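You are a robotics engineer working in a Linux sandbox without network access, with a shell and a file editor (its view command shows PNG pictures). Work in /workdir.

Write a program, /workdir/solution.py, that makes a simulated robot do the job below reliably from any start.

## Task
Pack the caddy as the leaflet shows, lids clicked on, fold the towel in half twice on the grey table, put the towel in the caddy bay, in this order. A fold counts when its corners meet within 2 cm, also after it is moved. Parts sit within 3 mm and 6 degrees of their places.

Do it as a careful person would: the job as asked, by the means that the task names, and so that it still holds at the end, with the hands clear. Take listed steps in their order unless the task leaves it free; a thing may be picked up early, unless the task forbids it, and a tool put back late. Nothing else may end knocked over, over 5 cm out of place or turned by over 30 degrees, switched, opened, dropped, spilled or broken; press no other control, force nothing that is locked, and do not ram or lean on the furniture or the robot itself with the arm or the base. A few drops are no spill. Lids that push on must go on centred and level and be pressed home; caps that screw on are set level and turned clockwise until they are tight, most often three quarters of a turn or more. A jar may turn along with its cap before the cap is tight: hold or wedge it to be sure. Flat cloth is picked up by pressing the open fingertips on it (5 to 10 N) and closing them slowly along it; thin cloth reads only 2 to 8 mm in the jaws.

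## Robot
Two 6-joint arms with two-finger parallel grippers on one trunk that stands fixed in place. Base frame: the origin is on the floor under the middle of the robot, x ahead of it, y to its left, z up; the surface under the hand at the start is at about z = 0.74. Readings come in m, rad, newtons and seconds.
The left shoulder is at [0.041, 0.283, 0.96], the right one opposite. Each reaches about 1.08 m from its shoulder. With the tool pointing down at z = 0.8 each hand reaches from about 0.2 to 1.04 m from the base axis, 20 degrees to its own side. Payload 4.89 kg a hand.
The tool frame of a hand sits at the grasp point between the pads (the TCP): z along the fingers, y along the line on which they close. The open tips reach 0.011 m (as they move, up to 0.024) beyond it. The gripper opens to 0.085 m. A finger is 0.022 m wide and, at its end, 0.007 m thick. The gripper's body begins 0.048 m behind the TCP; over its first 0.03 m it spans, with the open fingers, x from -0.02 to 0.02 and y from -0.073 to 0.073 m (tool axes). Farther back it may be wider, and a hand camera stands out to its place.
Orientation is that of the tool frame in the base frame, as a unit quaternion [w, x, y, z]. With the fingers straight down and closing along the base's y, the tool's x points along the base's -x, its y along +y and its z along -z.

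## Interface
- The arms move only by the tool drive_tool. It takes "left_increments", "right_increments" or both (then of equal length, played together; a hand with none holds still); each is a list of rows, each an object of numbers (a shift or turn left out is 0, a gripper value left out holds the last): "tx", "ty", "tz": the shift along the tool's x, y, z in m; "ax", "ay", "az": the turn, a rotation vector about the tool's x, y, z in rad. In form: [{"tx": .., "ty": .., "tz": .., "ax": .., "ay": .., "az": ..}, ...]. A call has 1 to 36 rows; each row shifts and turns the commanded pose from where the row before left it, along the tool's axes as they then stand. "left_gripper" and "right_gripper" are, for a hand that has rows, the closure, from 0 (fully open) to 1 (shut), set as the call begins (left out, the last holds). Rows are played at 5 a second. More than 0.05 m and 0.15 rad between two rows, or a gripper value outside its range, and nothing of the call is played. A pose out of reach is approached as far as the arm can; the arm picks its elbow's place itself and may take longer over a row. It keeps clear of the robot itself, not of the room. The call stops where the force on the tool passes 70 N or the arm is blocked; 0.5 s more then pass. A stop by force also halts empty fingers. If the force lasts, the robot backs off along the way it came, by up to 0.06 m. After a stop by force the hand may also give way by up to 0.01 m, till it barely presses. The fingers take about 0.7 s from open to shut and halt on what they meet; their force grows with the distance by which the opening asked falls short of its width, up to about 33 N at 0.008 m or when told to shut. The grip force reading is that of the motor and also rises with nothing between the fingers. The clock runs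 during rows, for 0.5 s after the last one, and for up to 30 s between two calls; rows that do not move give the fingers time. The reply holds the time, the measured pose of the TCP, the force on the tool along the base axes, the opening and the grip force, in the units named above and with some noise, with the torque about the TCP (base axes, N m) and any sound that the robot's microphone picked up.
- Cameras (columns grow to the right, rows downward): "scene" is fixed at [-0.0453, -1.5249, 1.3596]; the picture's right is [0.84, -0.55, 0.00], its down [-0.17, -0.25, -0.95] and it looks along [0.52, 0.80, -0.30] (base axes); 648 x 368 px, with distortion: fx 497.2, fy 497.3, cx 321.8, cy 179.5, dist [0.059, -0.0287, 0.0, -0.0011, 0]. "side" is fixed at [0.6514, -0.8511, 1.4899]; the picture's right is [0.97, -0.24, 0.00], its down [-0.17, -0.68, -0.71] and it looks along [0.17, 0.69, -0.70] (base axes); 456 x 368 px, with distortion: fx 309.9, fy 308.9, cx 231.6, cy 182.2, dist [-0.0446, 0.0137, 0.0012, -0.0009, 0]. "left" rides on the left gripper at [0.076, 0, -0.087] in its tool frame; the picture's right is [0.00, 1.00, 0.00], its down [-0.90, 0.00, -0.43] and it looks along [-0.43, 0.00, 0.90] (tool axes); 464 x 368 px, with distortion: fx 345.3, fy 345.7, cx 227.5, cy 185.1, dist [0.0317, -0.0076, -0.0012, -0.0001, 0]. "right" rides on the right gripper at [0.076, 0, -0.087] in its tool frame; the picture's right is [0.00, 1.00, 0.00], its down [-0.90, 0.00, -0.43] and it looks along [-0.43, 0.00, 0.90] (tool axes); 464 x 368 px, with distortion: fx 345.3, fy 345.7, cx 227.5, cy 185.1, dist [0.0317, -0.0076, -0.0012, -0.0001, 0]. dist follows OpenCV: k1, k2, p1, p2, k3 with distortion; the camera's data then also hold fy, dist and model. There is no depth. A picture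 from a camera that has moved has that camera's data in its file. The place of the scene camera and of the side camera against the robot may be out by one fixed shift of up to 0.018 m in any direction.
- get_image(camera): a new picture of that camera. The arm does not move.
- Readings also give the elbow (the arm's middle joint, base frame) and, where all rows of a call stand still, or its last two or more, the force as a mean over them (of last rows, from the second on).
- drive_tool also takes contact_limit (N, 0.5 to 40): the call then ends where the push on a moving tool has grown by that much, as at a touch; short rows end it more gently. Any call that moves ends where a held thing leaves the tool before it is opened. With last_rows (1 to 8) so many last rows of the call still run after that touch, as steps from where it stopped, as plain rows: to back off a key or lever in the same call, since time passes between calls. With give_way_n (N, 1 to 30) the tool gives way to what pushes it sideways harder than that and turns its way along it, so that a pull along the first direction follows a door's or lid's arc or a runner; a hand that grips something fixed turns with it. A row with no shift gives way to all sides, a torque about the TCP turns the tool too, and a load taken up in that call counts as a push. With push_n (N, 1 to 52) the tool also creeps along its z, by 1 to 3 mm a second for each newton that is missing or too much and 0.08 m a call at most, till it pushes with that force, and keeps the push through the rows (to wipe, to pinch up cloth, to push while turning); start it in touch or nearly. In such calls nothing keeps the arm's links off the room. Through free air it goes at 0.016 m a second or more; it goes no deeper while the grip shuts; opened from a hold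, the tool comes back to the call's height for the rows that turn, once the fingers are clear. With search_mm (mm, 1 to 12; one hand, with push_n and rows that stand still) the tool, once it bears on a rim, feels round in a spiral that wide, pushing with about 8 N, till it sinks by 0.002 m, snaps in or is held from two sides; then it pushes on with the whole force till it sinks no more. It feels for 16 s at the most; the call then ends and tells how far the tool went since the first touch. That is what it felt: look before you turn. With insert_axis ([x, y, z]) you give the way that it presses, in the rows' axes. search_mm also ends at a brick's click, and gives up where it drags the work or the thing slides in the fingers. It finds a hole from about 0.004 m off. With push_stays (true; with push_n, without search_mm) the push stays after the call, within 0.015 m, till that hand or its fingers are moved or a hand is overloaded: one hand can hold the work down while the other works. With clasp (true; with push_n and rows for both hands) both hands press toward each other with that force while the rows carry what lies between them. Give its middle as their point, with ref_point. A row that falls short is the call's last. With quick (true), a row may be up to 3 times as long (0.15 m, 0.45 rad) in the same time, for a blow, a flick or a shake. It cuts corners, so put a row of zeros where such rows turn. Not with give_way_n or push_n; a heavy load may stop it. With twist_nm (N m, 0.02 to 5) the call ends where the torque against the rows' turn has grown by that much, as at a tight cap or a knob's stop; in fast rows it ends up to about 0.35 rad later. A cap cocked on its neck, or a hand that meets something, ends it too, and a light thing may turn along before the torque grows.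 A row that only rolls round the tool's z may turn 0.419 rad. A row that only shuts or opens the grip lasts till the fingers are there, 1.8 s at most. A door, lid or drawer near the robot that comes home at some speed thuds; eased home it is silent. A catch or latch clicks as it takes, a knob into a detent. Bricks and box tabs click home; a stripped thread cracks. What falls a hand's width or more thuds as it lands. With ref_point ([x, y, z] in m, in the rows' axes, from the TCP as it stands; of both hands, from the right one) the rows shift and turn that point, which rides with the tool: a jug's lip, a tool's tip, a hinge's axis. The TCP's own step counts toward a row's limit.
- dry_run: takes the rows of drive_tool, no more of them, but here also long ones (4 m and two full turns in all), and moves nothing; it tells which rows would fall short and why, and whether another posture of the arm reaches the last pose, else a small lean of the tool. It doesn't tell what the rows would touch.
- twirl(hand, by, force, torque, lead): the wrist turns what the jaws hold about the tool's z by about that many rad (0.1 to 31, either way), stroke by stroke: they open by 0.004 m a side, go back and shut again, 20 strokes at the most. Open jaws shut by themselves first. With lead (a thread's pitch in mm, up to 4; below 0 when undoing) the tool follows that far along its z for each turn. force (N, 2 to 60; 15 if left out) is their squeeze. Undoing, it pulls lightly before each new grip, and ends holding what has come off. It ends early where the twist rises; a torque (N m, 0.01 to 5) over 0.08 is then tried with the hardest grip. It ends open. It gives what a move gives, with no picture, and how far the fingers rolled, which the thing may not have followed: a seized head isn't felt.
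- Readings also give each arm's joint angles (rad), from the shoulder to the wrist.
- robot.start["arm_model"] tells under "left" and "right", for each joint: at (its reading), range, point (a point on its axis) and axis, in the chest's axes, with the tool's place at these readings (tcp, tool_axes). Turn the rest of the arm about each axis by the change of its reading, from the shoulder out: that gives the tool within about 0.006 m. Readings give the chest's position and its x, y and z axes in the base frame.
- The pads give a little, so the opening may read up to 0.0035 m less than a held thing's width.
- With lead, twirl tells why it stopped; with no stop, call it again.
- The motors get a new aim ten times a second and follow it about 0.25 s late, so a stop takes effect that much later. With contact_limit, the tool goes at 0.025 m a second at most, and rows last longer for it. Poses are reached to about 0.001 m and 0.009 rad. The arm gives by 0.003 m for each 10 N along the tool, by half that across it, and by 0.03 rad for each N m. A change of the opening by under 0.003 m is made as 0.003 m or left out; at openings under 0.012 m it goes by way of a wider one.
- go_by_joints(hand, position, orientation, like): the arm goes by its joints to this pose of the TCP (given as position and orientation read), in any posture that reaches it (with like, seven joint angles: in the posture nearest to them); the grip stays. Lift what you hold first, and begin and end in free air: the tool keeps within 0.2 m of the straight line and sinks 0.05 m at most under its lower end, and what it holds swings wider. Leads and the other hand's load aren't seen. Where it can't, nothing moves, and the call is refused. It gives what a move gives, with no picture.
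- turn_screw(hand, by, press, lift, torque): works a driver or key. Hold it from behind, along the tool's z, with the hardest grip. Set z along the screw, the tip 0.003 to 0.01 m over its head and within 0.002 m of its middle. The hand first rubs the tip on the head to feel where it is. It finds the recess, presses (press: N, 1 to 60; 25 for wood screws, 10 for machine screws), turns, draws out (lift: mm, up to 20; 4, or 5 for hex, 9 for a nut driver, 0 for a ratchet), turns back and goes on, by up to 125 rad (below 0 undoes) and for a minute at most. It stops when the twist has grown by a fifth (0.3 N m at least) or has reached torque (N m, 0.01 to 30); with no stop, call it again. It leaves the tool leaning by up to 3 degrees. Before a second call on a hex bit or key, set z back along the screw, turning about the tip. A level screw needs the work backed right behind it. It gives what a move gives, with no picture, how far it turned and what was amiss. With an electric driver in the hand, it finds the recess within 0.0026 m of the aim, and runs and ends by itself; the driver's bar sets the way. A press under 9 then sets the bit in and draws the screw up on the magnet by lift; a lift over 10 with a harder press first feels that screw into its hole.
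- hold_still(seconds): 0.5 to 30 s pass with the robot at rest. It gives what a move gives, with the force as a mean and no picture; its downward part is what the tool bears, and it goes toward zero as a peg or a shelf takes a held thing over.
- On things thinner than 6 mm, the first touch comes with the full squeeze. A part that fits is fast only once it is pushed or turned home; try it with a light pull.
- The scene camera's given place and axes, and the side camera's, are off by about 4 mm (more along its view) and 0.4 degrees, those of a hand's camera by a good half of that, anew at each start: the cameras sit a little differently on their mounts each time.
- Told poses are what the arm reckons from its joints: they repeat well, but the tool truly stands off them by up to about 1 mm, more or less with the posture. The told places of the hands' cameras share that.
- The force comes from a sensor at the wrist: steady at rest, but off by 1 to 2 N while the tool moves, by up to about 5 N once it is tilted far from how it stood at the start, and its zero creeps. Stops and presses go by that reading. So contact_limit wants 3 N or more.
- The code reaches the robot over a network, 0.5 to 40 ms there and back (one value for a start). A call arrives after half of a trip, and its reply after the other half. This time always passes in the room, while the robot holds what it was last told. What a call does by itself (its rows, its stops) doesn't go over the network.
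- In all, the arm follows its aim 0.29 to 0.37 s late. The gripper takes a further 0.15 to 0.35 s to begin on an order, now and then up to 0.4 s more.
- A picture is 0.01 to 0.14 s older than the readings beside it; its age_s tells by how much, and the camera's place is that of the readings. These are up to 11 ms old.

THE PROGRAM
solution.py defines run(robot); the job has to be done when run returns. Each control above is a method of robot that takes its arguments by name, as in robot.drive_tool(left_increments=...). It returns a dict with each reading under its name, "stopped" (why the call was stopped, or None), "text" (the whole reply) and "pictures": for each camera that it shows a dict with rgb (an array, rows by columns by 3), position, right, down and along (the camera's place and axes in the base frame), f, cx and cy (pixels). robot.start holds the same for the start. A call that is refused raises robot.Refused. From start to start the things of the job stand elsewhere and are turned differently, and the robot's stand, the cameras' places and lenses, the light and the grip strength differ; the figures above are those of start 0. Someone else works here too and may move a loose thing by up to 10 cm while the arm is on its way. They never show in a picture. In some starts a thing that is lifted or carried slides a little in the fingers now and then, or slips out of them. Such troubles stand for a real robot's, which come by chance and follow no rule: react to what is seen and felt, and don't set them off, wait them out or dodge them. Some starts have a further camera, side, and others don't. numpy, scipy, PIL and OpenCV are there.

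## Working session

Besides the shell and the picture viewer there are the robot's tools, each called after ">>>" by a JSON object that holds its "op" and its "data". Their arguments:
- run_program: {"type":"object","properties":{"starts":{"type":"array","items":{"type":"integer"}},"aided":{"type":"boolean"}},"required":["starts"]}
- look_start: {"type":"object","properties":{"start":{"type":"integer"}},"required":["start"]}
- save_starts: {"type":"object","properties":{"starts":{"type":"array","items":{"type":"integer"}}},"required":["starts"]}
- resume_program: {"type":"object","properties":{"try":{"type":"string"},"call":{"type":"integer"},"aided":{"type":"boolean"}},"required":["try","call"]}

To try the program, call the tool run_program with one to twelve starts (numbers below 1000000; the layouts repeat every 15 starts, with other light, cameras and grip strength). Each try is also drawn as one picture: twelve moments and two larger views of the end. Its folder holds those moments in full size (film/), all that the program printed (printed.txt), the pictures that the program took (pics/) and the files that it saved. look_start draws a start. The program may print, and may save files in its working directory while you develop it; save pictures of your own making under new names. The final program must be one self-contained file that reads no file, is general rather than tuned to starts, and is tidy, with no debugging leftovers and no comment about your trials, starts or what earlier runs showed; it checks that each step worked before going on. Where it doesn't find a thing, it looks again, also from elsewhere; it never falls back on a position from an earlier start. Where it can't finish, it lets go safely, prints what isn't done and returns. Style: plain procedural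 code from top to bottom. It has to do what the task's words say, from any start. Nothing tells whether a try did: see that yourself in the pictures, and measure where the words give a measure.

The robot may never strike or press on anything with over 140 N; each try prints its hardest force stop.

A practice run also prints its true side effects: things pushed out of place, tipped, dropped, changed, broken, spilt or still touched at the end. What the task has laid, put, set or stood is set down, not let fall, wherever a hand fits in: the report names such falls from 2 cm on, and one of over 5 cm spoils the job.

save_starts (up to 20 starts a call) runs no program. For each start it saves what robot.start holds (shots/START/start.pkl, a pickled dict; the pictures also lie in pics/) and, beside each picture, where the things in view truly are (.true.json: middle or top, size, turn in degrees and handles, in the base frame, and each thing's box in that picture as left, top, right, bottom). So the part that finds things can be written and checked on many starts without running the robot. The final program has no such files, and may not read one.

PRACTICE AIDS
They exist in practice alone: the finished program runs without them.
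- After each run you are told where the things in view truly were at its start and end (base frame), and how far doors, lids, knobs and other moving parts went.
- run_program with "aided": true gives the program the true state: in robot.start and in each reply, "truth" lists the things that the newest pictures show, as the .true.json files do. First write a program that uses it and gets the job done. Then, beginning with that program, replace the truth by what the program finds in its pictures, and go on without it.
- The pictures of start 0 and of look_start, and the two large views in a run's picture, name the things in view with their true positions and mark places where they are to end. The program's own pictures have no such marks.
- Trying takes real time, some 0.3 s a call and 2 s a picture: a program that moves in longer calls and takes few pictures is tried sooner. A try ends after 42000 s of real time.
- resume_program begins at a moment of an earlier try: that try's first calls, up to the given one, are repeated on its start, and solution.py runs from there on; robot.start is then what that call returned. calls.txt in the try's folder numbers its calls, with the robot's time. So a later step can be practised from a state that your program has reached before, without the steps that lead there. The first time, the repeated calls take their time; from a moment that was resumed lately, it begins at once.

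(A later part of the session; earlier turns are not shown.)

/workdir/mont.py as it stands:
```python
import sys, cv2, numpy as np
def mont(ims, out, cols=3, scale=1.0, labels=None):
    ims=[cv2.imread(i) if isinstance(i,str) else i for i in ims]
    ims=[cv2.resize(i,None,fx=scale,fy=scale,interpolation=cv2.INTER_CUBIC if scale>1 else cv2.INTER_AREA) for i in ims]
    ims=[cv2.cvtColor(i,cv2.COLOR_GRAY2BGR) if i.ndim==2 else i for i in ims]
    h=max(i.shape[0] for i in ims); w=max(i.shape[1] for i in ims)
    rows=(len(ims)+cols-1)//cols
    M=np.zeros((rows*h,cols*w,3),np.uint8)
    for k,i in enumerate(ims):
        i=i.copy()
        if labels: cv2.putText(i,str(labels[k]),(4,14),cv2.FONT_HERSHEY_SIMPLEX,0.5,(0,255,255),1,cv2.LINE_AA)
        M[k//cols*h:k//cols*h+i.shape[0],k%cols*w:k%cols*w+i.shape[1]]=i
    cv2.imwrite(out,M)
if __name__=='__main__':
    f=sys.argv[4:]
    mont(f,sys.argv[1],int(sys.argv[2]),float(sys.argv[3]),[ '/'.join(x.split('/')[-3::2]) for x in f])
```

>>> {"op": "run_program", "data": {"starts": [60,61,62,63,64,65,66,67,68,69,70,71], "aided": true}}

```text
start 60: the program ran to its end; ended at 289 s after 185 calls; force stops 0; side effects: none; picture: runs/017_start60/film.png
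truly, at the start (base frame, m): training caddy middle [0.761, -0.401, 0.77], turned -96.0 degrees; caddy divider middle [0.965, -0.324, 0.782], turned -90.0 degrees; caddy divider middle [0.965, -0.36, 0.782], turned -90.0 degrees; caddy divider middle [0.965, -0.396, 0.782], turned -90.0 degrees; black stopwatch middle [0.979, -0.492, 0.75], turned 51.0 degrees; sports bottle middle [0.974, -0.049, 0.81], turned -85.0 degrees; sports bottle middle [0.888, 0.075, 0.81], turned -27.0 degrees; sports bottle middle [0.688, -0.097, 0.81], turned 63.0 degrees; sports bottle middle [0.865, -0.153, 0.81], turned 165.0 degrees; bottle lid middle [0.695, 0.067, 0.757], turned -177.0 degrees; bottle lid middle [0.953, -0.163, 0.757], turned 137.0 degrees; bottle lid middle [0.793, 0.036, 0.757], turned -35.0 degrees; bottle lid middle [0.786, -0.068, 0.757], turned 29.0 degrees; towel middle [0.829, 0.267, 0.755], its own corners [[0.89, 0.35, 0.743], [0.908, 0.199, 0.743], [0.805, 0.198, 0.796], [0.672, 0.371, 0.743]], 42% lying open; grey table top [0.945, -0.125, 0.74], turned -90.0 degrees; caddy bay top [0.73, -0.37, 0.744], turned -96.0 degrees
truly, at the end (base frame, m): training caddy middle [0.761, -0.402, 0.77], turned -96.0 degrees; caddy divider middle [0.965, -0.328, 0.782], turned -90.0 degrees; caddy divider middle [0.965, -0.36, 0.782], turned -90.0 degrees; caddy divider middle [0.852, -0.459, 0.802], turned -126.0 degrees; black stopwatch middle [0.684, -0.446, 0.754], turned -61.0 degrees; sports bottle middle [0.772, -0.428, 0.771], turned 8.0 degrees; sports bottle middle [0.888, 0.075, 0.81], turned -27.0 degrees; sports bottle middle [0.688, -0.097, 0.81], turned 63.0 degrees; sports bottle middle [0.865, -0.153, 0.81], turned 165.0 degrees; bottle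 lid middle [0.773, -0.143, 0.757], turned 162.0 degrees; bottle lid middle [0.859, -0.348, 0.759], turned 52.0 degrees; bottle lid middle [0.793, 0.036, 0.757], turned -35.0 degrees; bottle lid middle [0.786, -0.068, 0.757], turned 29.0 degrees; towel middle [0.829, 0.267, 0.755], its own corners [[0.89, 0.35, 0.743], [0.908, 0.199, 0.743], [0.805, 0.198, 0.796], [0.672, 0.371, 0.743]], 42% lying open; grey table top [0.945, -0.125, 0.74], turned -90.0 degrees; caddy bay top [0.73, -0.37, 0.744], turned -96.0 degrees

start 61: the program ran to its end; ended at 269 s after 174 calls; force stops 0; side effects: none; picture: runs/017_start61/film.png
truly, at the start (base frame, m): training caddy middle [0.761, -0.446, 0.77], turned -94.0 degrees; caddy divider middle [0.965, -0.374, 0.782], turned -90.0 degrees; caddy divider middle [0.965, -0.41, 0.782], turned -90.0 degrees; caddy divider middle [0.965, -0.446, 0.782], turned -90.0 degrees; black stopwatch middle [0.991, -0.564, 0.75], turned 61.0 degrees; sports bottle middle [1.068, 0.045, 0.81], turned -91.0 degrees; sports bottle middle [1.016, -0.297, 0.81], turned 11.0 degrees; sports bottle middle [0.755, 0.022, 0.81], turned 39.0 degrees; sports bottle middle [0.969, -0.03, 0.81], turned -19.0 degrees; bottle lid middle [0.688, -0.177, 0.757], turned 40.0 degrees; bottle lid middle [0.868, -0.135, 0.757], turned -15.0 degrees; bottle lid middle [0.775, -0.079, 0.757], turned 149.0 degrees; bottle lid middle [0.83, -0.22, 0.757], turned -128.0 degrees; towel middle [0.798, 0.245, 0.756], its own corners [[0.873, 0.335, 0.746], [0.881, 0.179, 0.743], [0.746, 0.131, 0.762], [0.642, 0.351, 0.743]], 42% lying open; grey table top [0.945, -0.175, 0.74], turned -90.0 degrees; caddy bay top [0.73, -0.416, 0.744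], turned -94.0 degrees
truly, at the end (base frame, m): training caddy middle [0.759, -0.445, 0.77], turned -94.0 degrees; caddy divider middle [0.965, -0.377, 0.782], turned -90.0 degrees; caddy divider middle [0.95, -0.506, 0.742], turned 122.0 degrees; caddy divider middle [0.851, -0.492, 0.782], turned -95.0 degrees; black stopwatch middle [0.672, -0.572, 0.77], turned 178.0 degrees; sports bottle middle [1.068, 0.045, 0.81], turned -91.0 degrees; sports bottle middle [0.711, -0.311, 0.785], turned -108.0 degrees; sports bottle middle [0.755, 0.022, 0.81], turned 39.0 degrees; sports bottle middle [0.969, -0.03, 0.81], turned -19.0 degrees; bottle lid middle [0.688, -0.177, 0.757], turned 40.0 degrees; bottle lid middle [0.865, -0.343, 0.759], turned 19.0 degrees; bottle lid middle [0.775, -0.079, 0.757], turned 149.0 degrees; bottle lid middle [0.83, -0.22, 0.757], turned -128.0 degrees; towel middle [0.798, 0.245, 0.756], its own corners [[0.873, 0.335, 0.746], [0.881, 0.179, 0.743], [0.746, 0.131, 0.762], [0.642, 0.351, 0.743]], 42% lying open; grey table top [0.945, -0.175, 0.74], turned -90.0 degrees; caddy bay top [0.728, -0.415, 0.744], turned -94.0 degrees

start 62: the program ran to its end; ended at 397 s after 229 calls; force stops 1, the hardest at 103 N; side effects: none; picture: runs/017_start62/film.png
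truly, at the start (base frame, m): training caddy middle [0.769, -0.433, 0.77], turned -94.0 degrees; caddy divider middle [0.965, -0.324, 0.782], turned -90.0 degrees; caddy divider middle [0.965, -0.36, 0.782], turned -90.0 degrees; caddy divider middle [0.965, -0.396, 0.782], turned -90.0 degrees; black stopwatch middle [0.969, -0.593, 0.75], turned -96.0 degrees; sports bottle middle [0.823, 0.06, 0.81], turned 23.0 degrees; sports bottle middle [0.989, -0.079, 0.81], turned 21.0 degrees; sports bottle middle [0.656, -0.04, 0.81], turned -32.0 degrees; sports bottle middle [1.054, 0.056, 0.81], turned 107.0 degrees; bottle lid middle [0.668, 0.045, 0.757], turned 158.0 degrees; bottle lid middle [0.77, -0.057, 0.757], turned -74.0 degrees; bottle lid middle [0.918, -0.171, 0.757], turned -143.0 degrees; bottle lid middle [0.69, -0.134, 0.757], turned -141.0 degrees; towel middle [0.854, 0.268, 0.756], its own corners [[0.921, 0.364, 0.743], [0.934, 0.206, 0.743], [0.834, 0.229, 0.787], [0.688, 0.36, 0.743]], 41% lying open; grey table top [0.945, -0.125, 0.74], turned -90.0 degrees; caddy bay top [0.737, -0.403, 0.744], turned -94.0 degrees
truly, at the end (base frame, m): training caddy middle [0.768, -0.433, 0.77], turned -94.0 degrees; caddy divider middle [0.954, -0.328, 0.782], turned -90.0 degrees; caddy divider middle [0.864, -0.412, 0.782], turned -94.0 degrees; caddy divider middle [0.859, -0.48, 0.782], turned -94.0 degrees; black stopwatch middle [0.693, -0.651, 0.75], turned 115.0 degrees; sports bottle middle [0.823, 0.06, 0.81], turned 23.0 degrees; sports bottle middle [0.989, -0.079, 0.81], turned 21.0 degrees; sports bottle middle [0.756, -0.438, 0.772], turned -17.0 degrees; sports bottle middle [0.779, -0.339, 0.814], turned 84.0 degrees; bottle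 lid middle [0.844, -0.088, 0.757], turned -126.0 degrees; bottle lid middle [0.77, -0.057, 0.757], turned -74.0 degrees; bottle lid middle [0.715, -0.413, 0.761], turned -168.0 degrees; bottle lid middle [0.801, -0.452, 0.761], turned -133.0 degrees; towel middle [0.854, 0.268, 0.756], its own corners [[0.921, 0.364, 0.743], [0.934, 0.206, 0.743], [0.834, 0.229, 0.787], [0.688, 0.36, 0.743]], 41% lying open; grey table top [0.945, -0.125, 0.74], turned -90.0 degrees; caddy bay top [0.736, -0.403, 0.744], turned -94.0 degrees

start 63: the program ran to its end; ended at 164 s after 104 calls; force stops 1, the hardest at 70 N; side effects: none; picture: runs/017_start63/film.png
truly, at the start (base frame, m): training caddy middle [0.77, -0.474, 0.77], turned -87.0 degrees; caddy divider middle [0.965, -0.374, 0.782], turned -90.0 degrees; caddy divider middle [0.965, -0.41, 0.782], turned -90.0 degrees; caddy divider middle [0.965, -0.446, 0.782], turned -90.0 degrees; black stopwatch middle [0.973, -0.536, 0.75], turned 9.0 degrees; sports bottle middle [0.858, -0.229, 0.81], turned 112.0 degrees; sports bottle middle [1.034, 0.133, 0.81], turned 106.0 degrees; sports bottle middle [0.951, -0.066, 0.81], turned -102.0 degrees; sports bottle middle [0.956, -0.201, 0.81], turned -54.0 degrees; bottle lid middle [0.831, -0.035, 0.757], turned -54.0 degrees; bottle lid middle [0.725, -0.146, 0.757], turned -106.0 degrees; bottle lid middle [0.737, -0.227, 0.757], turned -169.0 degrees; bottle lid middle [0.691, -0.051, 0.757], turned -165.0 degrees; towel middle [0.816, 0.234, 0.756], its own corners [[0.887, 0.331, 0.744], [0.895, 0.172, 0.743], [0.808, 0.181, 0.785], [0.65, 0.316, 0.743]], 40% lying open; caddy bay top [0.735, -0.448, 0.744], turned -87.0 degrees
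truly, at the end (base frame, m): training caddy middle [0.721, -0.371, 0.77], turned -107.0 degrees; caddy divider middle [0.967, -0.377, 0.782], turned -90.0 degrees; caddy divider middle [0.968, -0.41, 0.782], turned -90.0 degrees; caddy divider middle [0.933, -0.448, 0.781], turned -87.0 degrees; black stopwatch middle [0.724, -0.523, 0.75], turned 25.0 degrees; sports bottle middle [0.892, -0.33, 0.823], turned 100.0 degrees; sports bottle middle [1.034, 0.133, 0.81], turned 106.0 degrees; sports bottle middle [0.951, -0.066, 0.81], turned -102.0 degrees; sports bottle middle [0.908, -0.364, 0.767], turned -1.0 degrees; bottle lid middle [0.787, 0.109, 0.757], turned -116.0 degrees; bottle lid middle [0.72, -0.056, 0.757], turned -82.0 degrees; bottle lid middle [0.719, -0.103, 0.757], turned 147.0 degrees; bottle lid middle [0.679, -0.03, 0.757], turned -157.0 degrees; towel middle [0.815, 0.235, 0.756], its own corners [[0.888, 0.331, 0.744], [0.895, 0.172, 0.743], [0.803, 0.189, 0.786], [0.65, 0.317, 0.743]], 39% lying open; grey table top [0.945, -0.175, 0.74], turned -90.0 degrees; caddy bay top [0.697, -0.335, 0.744], turned -107.0 degrees

start 64: the program ran to its end; ended at 267 s after 173 calls; force stops 0; side effects: none; picture: runs/017_start64/film.png
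truly, at the start (base frame, m): training caddy middle [0.77, -0.477, 0.77], turned -90.0 degrees; caddy divider middle [0.965, -0.424, 0.782], turned -90.0 degrees; caddy divider middle [0.965, -0.46, 0.782], turned -90.0 degrees; caddy divider middle [0.965, -0.496, 0.782], turned -90.0 degrees; black stopwatch middle [0.901, -0.753, 0.75], turned -17.0 degrees; sports bottle middle [0.914, -0.261, 0.81], turned -102.0 degrees; sports bottle middle [0.927, 0.035, 0.81], turned -37.0 degrees; sports bottle middle [1.006, -0.257, 0.81], turned 91.0 degrees; sports bottle middle [0.946, -0.064, 0.81], turned 97.0 degrees; bottle lid middle [0.69, -0.228, 0.757], turned 74.0 degrees; bottle lid middle [0.664, -0.039, 0.757], turned -147.0 degrees; bottle lid middle [0.849, -0.073, 0.757], turned -64.0 degrees; bottle lid middle [0.798, -0.2, 0.757], turned 117.0 degrees; towel middle [0.789, 0.164, 0.756], its own corners [[0.856, 0.259, 0.744], [0.876, 0.1, 0.743], [0.751, 0.115, 0.81], [0.619, 0.256, 0.743]], 42% lying open; caddy bay top [0.736, -0.449, 0.744], turned -90.0 degrees
truly, at the end (base frame, m): training caddy middle [0.77, -0.477, 0.77], turned -90.0 degrees; caddy divider middle [0.965, -0.424, 0.782], turned -90.0 degrees; caddy divider middle [0.863, -0.448, 0.818], turned -90.0 degrees; caddy divider middle [0.865, -0.517, 0.782], turned -90.0 degrees; black stopwatch middle [0.75, -0.684, 0.762], turned -10.0 degrees; sports bottle middle [0.97, -0.173, 0.767], turned 164.0 degrees; sports bottle middle [0.927, 0.035, 0.81], turned -37.0 degrees; sports bottle middle [1.007, -0.258, 0.81], turned 92.0 degrees; sports bottle middle [0.947, -0.062, 0.81], turned 95.0 degrees; bottle lid middle [0.866, -0.346, 0.761], turned 81.0 degrees; bottle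 lid middle [0.767, -0.285, 0.757], turned -163.0 degrees; bottle lid middle [0.775, -0.467, 0.761], turned -72.0 degrees; bottle lid middle [0.798, -0.2, 0.757], turned 117.0 degrees; towel middle [0.789, 0.164, 0.756], its own corners [[0.856, 0.259, 0.744], [0.876, 0.1, 0.743], [0.751, 0.115, 0.81], [0.619, 0.256, 0.743]], 42% lying open; grey table top [0.945, -0.225, 0.74], turned -90.0 degrees; caddy bay top [0.736, -0.449, 0.744], turned -90.0 degrees

start 65: the program ran to its end; ended at 346 s after 227 calls; force stops 1, the hardest at 80 N; side effects: none; picture: runs/017_start65/film.png
truly, at the start (base frame, m): training caddy middle [0.775, -0.338, 0.77], turned -90.0 degrees; caddy divider middle [0.965, -0.274, 0.782], turned -90.0 degrees; caddy divider middle [0.965, -0.31, 0.782], turned -90.0 degrees; caddy divider middle [0.965, -0.346, 0.782], turned -90.0 degrees; black stopwatch middle [0.81, -0.577, 0.75], turned 104.0 degrees; sports bottle middle [0.992, -0.093, 0.81], turned -69.0 degrees; sports bottle middle [0.966, 0.038, 0.81], turned -141.0 degrees; sports bottle middle [0.867, -0.088, 0.81], turned 94.0 degrees; sports bottle middle [0.706, -0.121, 0.81], turned 110.0 degrees; bottle lid middle [0.917, 0.169, 0.757], turned -11.0 degrees; bottle lid middle [0.67, 0.022, 0.757], turned 123.0 degrees; bottle lid middle [0.837, 0.047, 0.757], turned -20.0 degrees; bottle lid middle [0.78, -0.032, 0.757], turned 0.0 degrees; towel middle [0.795, 0.348, 0.756], its own corners [[0.863, 0.45, 0.744], [0.872, 0.287, 0.743], [0.744, 0.201, 0.743], [0.622, 0.431, 0.743]], 44% lying open; grey table top [0.945, -0.075, 0.74], turned -90.0 degrees; caddy bay top [0.741, -0.31, 0.744], turned -90.0 degrees
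truly, at the end (base frame, m): training caddy middle [0.775, -0.338, 0.77], turned -90.0 degrees; caddy divider middle [0.889, -0.235, 0.78], turned 175.0 degrees; caddy divider middle [0.87, -0.311, 0.782], turned -90.0 degrees; caddy divider middle [0.871, -0.379, 0.782], turned -90.0 degrees; black stopwatch middle [0.729, -0.485, 0.761], turned -140.0 degrees; sports bottle middle [0.992, -0.093, 0.81], turned -69.0 degrees; sports bottle middle [0.75, -0.143, 0.81], turned 149.0 degrees; sports bottle middle [0.807, -0.253, 0.809], turned 92.0 degrees; sports bottle middle [0.761, -0.377, 0.814], turned 90.0 degrees; bottle lid middle [0.917, 0.169, 0.757], turned -11.0 degrees; bottle lid middle [0.758, -0.211, 0.76], turned 88.0 degrees; bottle lid middle [0.837, 0.047, 0.757], turned -20.0 degrees; bottle lid middle [0.78, -0.032, 0.757], turned 0.0 degrees; towel middle [0.795, 0.348, 0.756], its own corners [[0.863, 0.45, 0.744], [0.872, 0.287, 0.743], [0.744, 0.201, 0.743], [0.622, 0.431, 0.743]], 44% lying open; grey table top [0.945, -0.075, 0.74], turned -90.0 degrees; caddy bay top [0.741, -0.311, 0.744], turned -90.0 degrees

start 66: the program ran to its end; ended at 238 s after 152 calls; force stops 0; side effects: none; picture: runs/017_start66/film.png
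truly, at the start (base frame, m): training caddy middle [0.772, -0.348, 0.77], turned -94.0 degrees; caddy divider middle [0.965, -0.274, 0.782], turned -90.0 degrees; caddy divider middle [0.965, -0.31, 0.782], turned -90.0 degrees; caddy divider middle [0.965, -0.346, 0.782], turned -90.0 degrees; black stopwatch middle [0.953, -0.59, 0.75], turned -3.0 degrees; sports bottle middle [1.012, 0.07, 0.81], turned -44.0 degrees; sports bottle middle [0.914, -0.092, 0.81], turned 47.0 degrees; sports bottle middle [0.979, -0.201, 0.81], turned 172.0 degrees; sports bottle middle [0.688, 0.011, 0.81], turned 40.0 degrees; bottle lid middle [0.724, 0.114, 0.757], turned -177.0 degrees; bottle lid middle [0.793, -0.117, 0.757], turned -37.0 degrees; bottle lid middle [0.775, -0.014, 0.757], turned 73.0 degrees; bottle lid middle [0.676, -0.087, 0.757], turned -128.0 degrees; towel middle [0.806, 0.329, 0.756], its own corners [[0.876, 0.424, 0.743], [0.89, 0.267, 0.742], [0.762, 0.206, 0.76], [0.639, 0.424, 0.743]], 43% lying open; caddy bay top [0.74, -0.318, 0.744], turned -94.0 degrees
truly, at the end (base frame, m): training caddy middle [0.772, -0.348, 0.77], turned -94.0 degrees; caddy divider middle [0.964, -0.278, 0.782], turned -90.0 degrees; caddy divider middle [0.965, -0.307, 0.782], turned -90.0 degrees; caddy divider middle [0.858, -0.397, 0.802], turned -139.0 degrees; black stopwatch middle [0.731, -0.482, 0.76], turned -87.0 degrees; sports bottle middle [1.012, 0.07, 0.81], turned -44.0 degrees; sports bottle middle [0.914, -0.092, 0.81], turned 47.0 degrees; sports bottle middle [0.966, -0.43, 0.767], turned 46.0 degrees; sports bottle middle [0.688, 0.011, 0.81], turned 40.0 degrees; bottle lid middle [0.724, 0.114, 0.757], turned -177.0 degrees; bottle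 lid middle [0.845, -0.085, 0.757], turned -38.0 degrees; bottle lid middle [0.783, -0.046, 0.757], turned 94.0 degrees; bottle lid middle [0.846, -0.43, 0.759], turned -44.0 degrees; towel middle [0.806, 0.329, 0.756], its own corners [[0.876, 0.424, 0.743], [0.89, 0.267, 0.742], [0.762, 0.206, 0.76], [0.639, 0.424, 0.743]], 43% lying open; grey table top [0.945, -0.075, 0.74], turned -90.0 degrees; caddy bay top [0.74, -0.318, 0.744], turned -94.0 degrees

start 67: the program ran to its end; ended at 308 s after 200 calls; force stops 0; side effects: none; picture: runs/017_start67/film.png
truly, at the start (base frame, m): training caddy middle [0.775, -0.388, 0.77], turned -90.0 degrees; caddy divider middle [0.965, -0.324, 0.782], turned -90.0 degrees; caddy divider middle [0.965, -0.36, 0.782], turned -90.0 degrees; caddy divider middle [0.965, -0.396, 0.782], turned -90.0 degrees; black stopwatch middle [0.98, -0.552, 0.75], turned 24.0 degrees; sports bottle middle [0.862, -0.067, 0.81], turned -95.0 degrees; sports bottle middle [0.851, 0.055, 0.81], turned 44.0 degrees; sports bottle middle [0.785, -0.167, 0.81], turned -14.0 degrees; sports bottle middle [1.007, -0.167, 0.81], turned -51.0 degrees; bottle lid middle [0.705, -0.159, 0.757], turned 174.0 degrees; bottle lid middle [0.972, -0.04, 0.757], turned 36.0 degrees; bottle lid middle [0.725, 0.085, 0.757], turned 111.0 degrees; bottle lid middle [0.721, -0.075, 0.757], turned -37.0 degrees; towel middle [0.804, 0.278, 0.756], its own corners [[0.889, 0.357, 0.743], [0.885, 0.195, 0.743], [0.785, 0.249, 0.786], [0.657, 0.398, 0.743]], 39% lying open; grey table top [0.945, -0.125, 0.74], turned -90.0 degrees; caddy bay top [0.741, -0.36, 0.744], turned -90.0 degrees
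truly, at the end (base frame, m): training caddy middle [0.775, -0.388, 0.77], turned -90.0 degrees; caddy divider middle [0.964, -0.328, 0.782], turned -90.0 degrees; caddy divider middle [0.863, -0.36, 0.819], turned -94.0 degrees; caddy divider middle [0.87, -0.429, 0.782], turned -90.0 degrees; black stopwatch middle [0.724, -0.539, 0.762], turned 90.0 degrees; sports bottle middle [0.857, -0.071, 0.767], turned -180.0 degrees; sports bottle middle [0.851, 0.055, 0.81], turned 44.0 degrees; sports bottle middle [0.785, -0.167, 0.81], turned -14.0 degrees; sports bottle middle [1.021, -0.41, 0.81], turned -66.0 degrees; bottle lid middle [0.705, -0.159, 0.757], turned 174.0 degrees; bottle lid middle [0.972, -0.04, 0.757], turned 36.0 degrees; bottle lid middle [0.725, 0.085, 0.757], turned 111.0 degrees; bottle lid middle [0.739, -0.447, 0.759], turned -118.0 degrees; towel middle [0.804, 0.278, 0.756], its own corners [[0.889, 0.357, 0.743], [0.885, 0.195, 0.743], [0.785, 0.249, 0.786], [0.657, 0.398, 0.743]], 39% lying open; grey table top [0.945, -0.125, 0.74], turned -90.0 degrees; caddy bay top [0.741, -0.361, 0.744], turned -90.0 degrees

start 68: the program ran to its end; ended at 370 s after 229 calls; force stops 0; side effects: none; picture: runs/017_start68/film.png
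truly, at the start (base frame, m): training caddy middle [0.758, -0.419, 0.77], turned -94.0 degrees; caddy divider middle [0.965, -0.374, 0.782], turned -90.0 degrees; caddy divider middle [0.965, -0.41, 0.782], turned -90.0 degrees; caddy divider middle [0.965, -0.446, 0.782], turned -90.0 degrees; black stopwatch middle [0.969, -0.577, 0.75], turned -159.0 degrees; sports bottle middle [1.054, -0.116, 0.81], turned 69.0 degrees; sports bottle middle [0.78, -0.168, 0.81], turned 89.0 degrees; sports bottle middle [0.988, -0.225, 0.81], turned -112.0 degrees; sports bottle middle [0.814, 0.048, 0.81], turned -127.0 degrees; bottle lid middle [1.032, -0.007, 0.757], turned 54.0 degrees; bottle lid middle [0.912, -0.074, 0.757], turned 152.0 degrees; bottle lid middle [0.712, -0.089, 0.757], turned -63.0 degrees; bottle lid middle [0.657, -0.198, 0.757], turned 25.0 degrees; towel middle [0.79, 0.216, 0.757], its own corners [[0.853, 0.314, 0.743], [0.873, 0.16, 0.742], [0.771, 0.122, 0.783], [0.618, 0.298, 0.743]], 41% lying open; grey table top [0.945, -0.175, 0.74], turned -90.0 degrees; caddy bay top [0.726, -0.39, 0.744], turned -94.0 degrees
truly, at the end (base frame, m): training caddy middle [0.758, -0.421, 0.77], turned -94.0 degrees; caddy divider middle [0.928, -0.371, 0.795], turned -91.0 degrees; caddy divider middle [0.855, -0.401, 0.782], turned -94.0 degrees; caddy divider middle [0.85, -0.469, 0.782], turned -94.0 degrees; black stopwatch middle [0.667, -0.548, 0.771], turned 163.0 degrees; sports bottle middle [0.963, -0.163, 0.767], turned 141.0 degrees; sports bottle middle [0.78, -0.168, 0.81], turned 89.0 degrees; sports bottle middle [0.991, -0.226, 0.81], turned -112.0 degrees; sports bottle middle [0.814, 0.048, 0.81], turned -126.0 degrees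; bottle lid middle [0.767, -0.3, 0.759], turned 133.0 degrees; bottle lid middle [0.902, -0.058, 0.757], turned 152.0 degrees; bottle lid middle [0.712, -0.089, 0.757], turned -63.0 degrees; bottle lid middle [0.657, -0.198, 0.757], turned 25.0 degrees; towel middle [0.79, 0.216, 0.757], its own corners [[0.853, 0.314, 0.743], [0.873, 0.16, 0.742], [0.771, 0.123, 0.783], [0.618, 0.298, 0.743]], 41% lying open; grey table top [0.945, -0.175, 0.74], turned -90.0 degrees; caddy bay top [0.726, -0.391, 0.744], turned -94.0 degrees

start 69: the program ran to its end; ended at 253 s after 161 calls; force stops 0; side effects: none; picture: runs/017_start69/film.png
truly, at the start (base frame, m): training caddy middle [0.75, -0.524, 0.77], turned -89.0 degrees; caddy divider middle [0.965, -0.424, 0.782], turned -90.0 degrees; caddy divider middle [0.965, -0.46, 0.782], turned -90.0 degrees; caddy divider middle [0.965, -0.496, 0.782], turned -90.0 degrees; black stopwatch middle [0.886, -0.768, 0.75], turned 74.0 degrees; sports bottle middle [0.857, -0.064, 0.81], turned 41.0 degrees; sports bottle middle [0.923, -0.272, 0.81], turned -129.0 degrees; sports bottle middle [0.995, -0.119, 0.81], turned -101.0 degrees; sports bottle middle [1.016, 0.011, 0.81], turned -29.0 degrees; bottle lid middle [0.723, -0.012, 0.757], turned -169.0 degrees; bottle lid middle [0.73, -0.138, 0.757], turned 172.0 degrees; bottle lid middle [0.823, -0.276, 0.757], turned -6.0 degrees; bottle lid middle [0.652, -0.223, 0.757], turned -81.0 degrees; towel middle [0.788, 0.179, 0.757], its own corners [[0.855, 0.273, 0.744], [0.87, 0.116, 0.742], [0.766, 0.089, 0.79], [0.622, 0.268, 0.743]], 41% lying open; grey table top [0.945, -0.225, 0.74], turned -90.0 degrees; caddy bay top [0.716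, -0.497, 0.744], turned -89.0 degrees
truly, at the end (base frame, m): training caddy middle [0.75, -0.524, 0.77], turned -89.0 degrees; caddy divider middle [0.965, -0.424, 0.782], turned -90.0 degrees; caddy divider middle [0.965, -0.46, 0.782], turned -90.0 degrees; caddy divider middle [0.85, -0.563, 0.817], turned -89.0 degrees; black stopwatch middle [0.721, -0.679, 0.762], turned -92.0 degrees; sports bottle middle [0.857, -0.064, 0.81], turned 41.0 degrees; sports bottle middle [0.759, -0.404, 0.789], turned -62.0 degrees; sports bottle middle [0.995, -0.119, 0.81], turned -101.0 degrees; sports bottle middle [1.016, 0.011, 0.81], turned -29.0 degrees; bottle lid middle [0.723, -0.012, 0.757], turned -169.0 degrees; bottle lid middle [0.857, -0.443, 0.759], turned 11.0 degrees; bottle lid middle [0.823, -0.276, 0.757], turned -6.0 degrees; bottle lid middle [0.652, -0.223, 0.757], turned -81.0 degrees; towel middle [0.788, 0.179, 0.757], its own corners [[0.855, 0.273, 0.744], [0.87, 0.116, 0.742], [0.766, 0.089, 0.79], [0.622, 0.268, 0.743]], 41% lying open; grey table top [0.945, -0.225, 0.74], turned -90.0 degrees; caddy bay top [0.716, -0.497, 0.744], turned -89.0 degrees

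start 70: the program ran to its end; ended at 330 s after 203 calls; force stops 0; side effects: none; picture: runs/017_start70/film.png
truly, at the start (base frame, m): training caddy middle [0.764, -0.369, 0.77], turned -91.0 degrees; caddy divider middle [0.965, -0.274, 0.782], turned -90.0 degrees; caddy divider middle [0.965, -0.31, 0.782], turned -90.0 degrees; caddy divider middle [0.965, -0.346, 0.782], turned -90.0 degrees; black stopwatch middle [0.961, -0.437, 0.75], turned -22.0 degrees; sports bottle middle [0.864, -0.087, 0.81], turned 76.0 degrees; sports bottle middle [0.869, 0.178, 0.81], turned -94.0 degrees; sports bottle middle [1.033, 0.132, 0.81], turned 143.0 degrees; sports bottle middle [0.851, 0.008, 0.81], turned -10.0 degrees; bottle lid middle [0.733, -0.128, 0.757], turned 131.0 degrees; bottle lid middle [0.732, 0.019, 0.757], turned -66.0 degrees; bottle lid middle [0.953, -0.116, 0.757], turned -127.0 degrees; bottle lid middle [0.967, 0.043, 0.757], turned -169.0 degrees; towel middle [0.797, 0.349, 0.756], its own corners [[0.841, 0.455, 0.743], [0.896, 0.293, 0.743], [0.783, 0.316, 0.778], [0.61, 0.401, 0.743]], 42% lying open; caddy bay top [0.731, -0.341, 0.744], turned -91.0 degrees
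truly, at the end (base frame, m): training caddy middle [0.764, -0.369, 0.77], turned -91.0 degrees; caddy divider middle [0.965, -0.274, 0.782], turned -90.0 degrees; caddy divider middle [0.864, -0.322, 0.802], turned -32.0 degrees; caddy divider middle [0.858, -0.411, 0.782], turned -91.0 degrees; black stopwatch middle [0.718, -0.518, 0.762], turned -65.0 degrees; sports bottle middle [0.864, -0.087, 0.81], turned 76.0 degrees; sports bottle middle [0.869, 0.178, 0.81], turned -94.0 degrees; sports bottle middle [0.723, -0.264, 0.771], turned -68.0 degrees; sports bottle middle [0.851, 0.008, 0.81], turned -10.0 degrees; bottle lid middle [0.733, -0.128, 0.757], turned 131.0 degrees; bottle lid middle [0.732, 0.019, 0.757], turned -66.0 degrees; bottle lid middle [0.785, -0.375, 0.759], turned -54.0 degrees; bottle lid middle [0.967, 0.043, 0.757], turned -169.0 degrees; towel middle [0.797, 0.349, 0.756], its own corners [[0.841, 0.455, 0.743], [0.896, 0.293, 0.743], [0.783, 0.316, 0.778], [0.61, 0.401, 0.743]], 42% lying open; grey table top [0.945, -0.075, 0.74], turned -90.0 degrees; caddy bay top [0.731, -0.34, 0.744], turned -91.0 degrees

start 71: the program ran to its end; ended at 313 s after 189 calls; force stops 0; side effects: none; picture: runs/017_start71/film.png
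truly, at the start (base frame, m): training caddy middle [0.778, -0.333, 0.77], turned -88.0 degrees; caddy divider middle [0.965, -0.224, 0.782], turned -90.0 degrees; caddy divider middle [0.965, -0.26, 0.782], turned -90.0 degrees; caddy divider middle [0.965, -0.296, 0.782], turned -90.0 degrees; black stopwatch middle [0.886, -0.586, 0.75], turned -71.0 degrees; sports bottle middle [0.977, -0.112, 0.81], turned -65.0 degrees; sports bottle middle [0.662, 0.051, 0.81], turned -147.0 degrees; sports bottle middle [0.831, 0.045, 0.81], turned -83.0 degrees; sports bottle middle [0.963, 0.119, 0.81], turned -25.0 degrees; bottle lid middle [0.842, 0.18, 0.757], turned 168.0 degrees; bottle lid middle [0.788, -0.094, 0.757], turned -141.0 degrees; bottle lid middle [0.693, 0.184, 0.757], turned -128.0 degrees; bottle lid middle [0.879, -0.054, 0.757], turned 169.0 degrees; towel middle [0.835, 0.397, 0.757], its own corners [[0.86, 0.486, 0.743], [0.942, 0.344, 0.746], [0.829, 0.284, 0.783], [0.651, 0.443, 0.743]], 40% lying open; grey table top [0.945, -0.025, 0.74], turned -90.0 degrees; caddy bay top [0.743, -0.307, 0.744], turned -88.0 degrees
truly, at the end (base frame, m): training caddy middle [0.776, -0.333, 0.77], turned -88.0 degrees; caddy divider middle [0.938, -0.225, 0.782], turned -88.0 degrees; caddy divider middle [0.87, -0.302, 0.782], turned -88.0 degrees; caddy divider middle [0.872, -0.37, 0.782], turned -88.0 degrees; black stopwatch middle [0.779, -0.501, 0.758], turned -77.0 degrees; sports bottle middle [0.982, -0.178, 0.767], turned 56.0 degrees; sports bottle middle [0.694, -0.055, 0.81], turned -157.0 degrees; sports bottle middle [0.831, 0.045, 0.81], turned -83.0 degrees; sports bottle middle [0.709, -0.299, 0.814], turned -54.0 degrees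; bottle lid middle [0.842, 0.18, 0.757], turned 168.0 degrees; bottle lid middle [0.788, -0.094, 0.757], turned -141.0 degrees; bottle lid middle [0.693, 0.184, 0.757], turned -128.0 degrees; bottle lid middle [0.888, -0.402, 0.759], turned 35.0 degrees; towel middle [0.835, 0.397, 0.757], its own corners [[0.86, 0.486, 0.743], [0.942, 0.344, 0.746], [0.829, 0.284, 0.783], [0.651, 0.443, 0.743]], 40% lying open; grey table top [0.945, -0.025, 0.74], turned -90.0 degrees; caddy bay top [0.741, -0.307, 0.744], turned -88.0 degrees
```

```bash
cd /workdir; for s in 62 63 65; do echo == $s; grep -v "stops so far" runs/017_start$s/log.txt | grep -B5 -A3 "force on\|blocked\|70 N" | cut -c1-230 | head -24; done; grep -h "TRUTH" runs/017_start*/log.txt | cut -c14-190
```

```text
== 62
[ 193.5 c117] pick ('stopwatch', 'black') -> True
[ 197.2 c119] DROPPED ('stopwatch', 'black') [ 0.6973 -0.544   0.8272 -0.0013  0.0004 -1.6122] 0.8300
[ 202.2 c122] TRUTH ('stopwatch', 'black') [([0.693, -0.651, 0.75], 115.0, 180, [0.74, 0.76])]
[ 233.3 c142] sight ('lid', 'green') -> [ 0.9176 -0.1691  0.    ]
[ 242.8 c148] pick ('lid', 'green') -> True
[ 246.7 c149] trouble a move was stopped: stopped in row 13 (right hand): the force on the tool passed its limit at 103 N (the readings are from after the stop); the commanded pose is now the measured one
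[ 259.9 c155] sight ('lid', 'orange') -> [ 0.6885 -0.1332  0.    ]
[ 264.9 c158] pick ('lid', 'orange') -> True
[ 272.9 c160] DROPPED ('lid', 'orange') [ 0.7907 -0.4435  0.8397  0.0009 -0.0001 -0.1203] 0.7400
== 63
[  36.3 c24] find_dividers -> [array([ 0.9661, -0.4459,  0.0036]), array([ 0.9659, -0.4099,  0.0042]), array([ 0.9656, -0.3738,  0.0015])]
[  47.4 c30] DROPPED ('divider', 'grey') [ 0.9598 -0.4459  0.8786  0.2618  0.0009  0.0036] 0.2700
[  51.2 c33] TRUTH ('divider', 'grey') []
[  54.1 c35] sight ('stopwatch', 'black') -> [ 0.9747 -0.5354  1.7257]
[  62.0 c41] pick ('stopwatch', 'black') -> False
[  68.6 c42] trouble a move was stopped: stopped in row 30 (right hand): the force on the tool passed its limit at 70 N (the readings are from after the stop); the commanded pose is now the measured one
[  76.3 c48] sight ('stopwatch', 'black') -> [ 0.7453 -0.4497  1.7552]
[  80.8 c51] trouble the fingers met something at the black stopwatch
[  85.3 c53] sight ('lid', 'orange') -> [ 0.6793 -0.0292  0.    ]
== 65
TRUTH ('divider', 'grey') [([0.847, -0.44, 0.817], -96.0, 45, [0.768, 0.866])]
TRUTH ('stopwatch', 'black') []
 TRUTH ('stopwatch', 'black') []
 TRUTH ('lid', 'red') []
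 TRUTH ('lid', 'yellow') [([0.859, -0.348, 0.759], 52.0, 135, [0.725, 0.794])]
 TRUTH ('bottle', 'red') [([0.772, -0.428, 0.771], 8.0, 91, [0.731, 0.811])]
TRUTH ('divider', 'grey') [([0.95, -0.506, 0.742], 122.0, 90, [0.74, 0.743])]
TRUTH ('stopwatch', 'black') [([0.672, -0.572, 0.77], 178.0, 90, [0.742, 0.797])]
 TRUTH ('lid', 'yellow') [([0.865, -0.343, 0.759], 19.0, 136, [0.725, 0.793])]
 TRUTH ('bottle', 'yellow') [([0.711, -0.311, 0.785], -108.0, 109, [0.735, 0.834])]
TRUTH ('divider', 'grey') []
 TRUTH ('stopwatch', 'black') []
 TRUTH ('stopwatch', 'black') [([0.693, -0.651, 0.75], 115.0, 180, [0.74, 0.76])]
 TRUTH ('lid', 'orange') []
 TRUTH ('lid', 'red') []
 TRUTH ('bottle', 'green') []
 TRUTH ('bottle', 'orange') [([0.756, -0.438, 0.772], -17.0, 90, [0.733, 0.81])]
TRUTH ('divider', 'grey') []
TRUTH ('bottle', 'red') [([0.892, -0.33, 0.823], 100.0, 85, [0.782, 0.864]), ([0.908, -0.364, 0.767], -1.0, 90, [0.734, 0.801])]
TRUTH ('divider', 'grey') [([0.863, -0.448, 0.818], -90.0, 58, [0.771, 0.865])]
TRUTH ('stopwatch', 'black') [([0.75, -0.684, 0.762], -10.0, 90, [0.732, 0.793])]
 TRUTH ('lid', 'red') []
 TRUTH ('lid', 'yellow') []
 TRUTH ('lid', 'green') []
 TRUTH ('bottle', 'red') [([0.97, -0.173, 0.767], 164.0, 91, [0.731, 0.803])]
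TRUTH ('divider', 'grey') [([0.889, -0.235, 0.78], 175.0, 159, [0.744, 0.816])]
 TRUTH ('stopwatch', 'black') [([0.729, -0.485, 0.761], -140.0, 13, [0.744, 0.779])]
 TRUTH ('lid', 'yellow') [([0.756, -0.22, 0.759], 88.0, 136, [0.726, 0.793])]
 TRUTH ('bottle', 'yellow') []
 TRUTH ('bottle', 'orange') [([0.807, -0.253, 0.809], 92.0, 48, [0.74, 0.877])]
TRUTH ('divider', 'grey') [([0.862, -0.378, 0.817], -94.0, 49, [0.768, 0.866])]
TRUTH ('stopwatch', 'black') []
TRUTH ('stopwatch', 'black') []
 TRUTH ('lid', 'orange') [([0.846, -0.43, 0.759], -44.0, 136, [0.725, 0.794])]
 TRUTH ('bottle', 'green') [([0.966, -0.43, 0.767], 46.0, 91, [0.738, 0.796])]
TRUTH ('divider', 'grey') [([0.863, -0.36, 0.819], -94.0, 42, [0.769, 0.868])]
 TRUTH ('stopwatch', 'black') [([0.724, -0.539, 0.762], 90.0, 180, [0.752, 0.772])]
 TRUTH ('lid', 'orange') [([0.739, -0.447, 0.759], -118.0, 136, [0.726, 0.793])]
 TRUTH ('bottle', 'orange') []
 TRUTH ('bottle', 'red') [([0.857, -0.071, 0.767], -180.0, 91, [0.727, 0.807])]
TRUTH ('divider', 'grey') [([0.928, -0.371, 0.795], -91.0, 19, [0.749, 0.841])]
 TRUTH ('stopwatch', 'black') [([0.667, -0.548, 0.771], 163.0, 90, [0.74, 0.801])]
 TRUTH ('lid', 'red') [([0.767, -0.3, 0.759], 133.0, 136, [0.725, 0.793])]
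 TRUTH ('bottle', 'red') [([0.963, -0.163, 0.767], 141.0, 91, [0.731, 0.803])]
TRUTH ('divider', 'grey') [([0.85, -0.563, 0.817], -89.0, 133, [0.768, 0.866])]
TRUTH ('stopwatch', 'black') []
TRUTH ('stopwatch', 'black') [([0.721, -0.679, 0.762], -92.0, 0, [0.752, 0.772])]
 TRUTH ('lid', 'yellow') [([0.855, -0.441, 0.759], 16.0, 134, [0.727, 0.792])]
 TRUTH ('bottle', 'yellow') [([0.759, -0.404, 0.789], -62.0, 113, [0.727, 0.852])]
TRUTH ('divider', 'grey') [([0.864, -0.343, 0.817], -91.0, 45, [0.768, 0.866])]
TRUTH ('stopwatch', 'black') []
TRUTH ('stopwatch', 'black') [([0.718, -0.518, 0.762], -65.0, 0, [0.752, 0.772])]
 TRUTH ('lid', 'green') [([0.786, -0.381, 0.759], -48.0, 136, [0.725, 0.793])]
 TRUTH ('bottle', 'green') [([0.723, -0.264, 0.771], -68.0, 91, [0.742, 0.8])]
TRUTH ('divider', 'grey') []
TRUTH ('stopwatch', 'black') [([0.779, -0.501, 0.758], -77.0, 14, [0.739, 0.776])]
 TRUTH ('lid', 'orange') [([0.888, -0.402, 0.759], 35.0, 136, [0.725, 0.793])]
 TRUTH ('bottle', 'orange') []
```

```bash
cd /workdir && grep -v "stops so far" runs/017_start65/log.txt | grep -i -B6 -A3 "passed its limit\|stopped in row.*N" | cut -c1-230 | head -30; python3 mont.py v/a.png 3 1.3 $(ls runs/017_start62/film/* | sed -n 7,9p) $(ls runs/017_start63/film/* | sed -n 4,6p); sed -n 145,152p runs/017_start62/calls.txt | cut -c1-250
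```

```text
145 238.4 s drive_tool
146 239.5 s drive_tool
147 240.6 s drive_tool
148 242.8 s drive_tool
149 246.7 s drive_tool
150 251.5 s drive_tool
151 253.1 s drive_tool
152 254.4 s drive_tool
```

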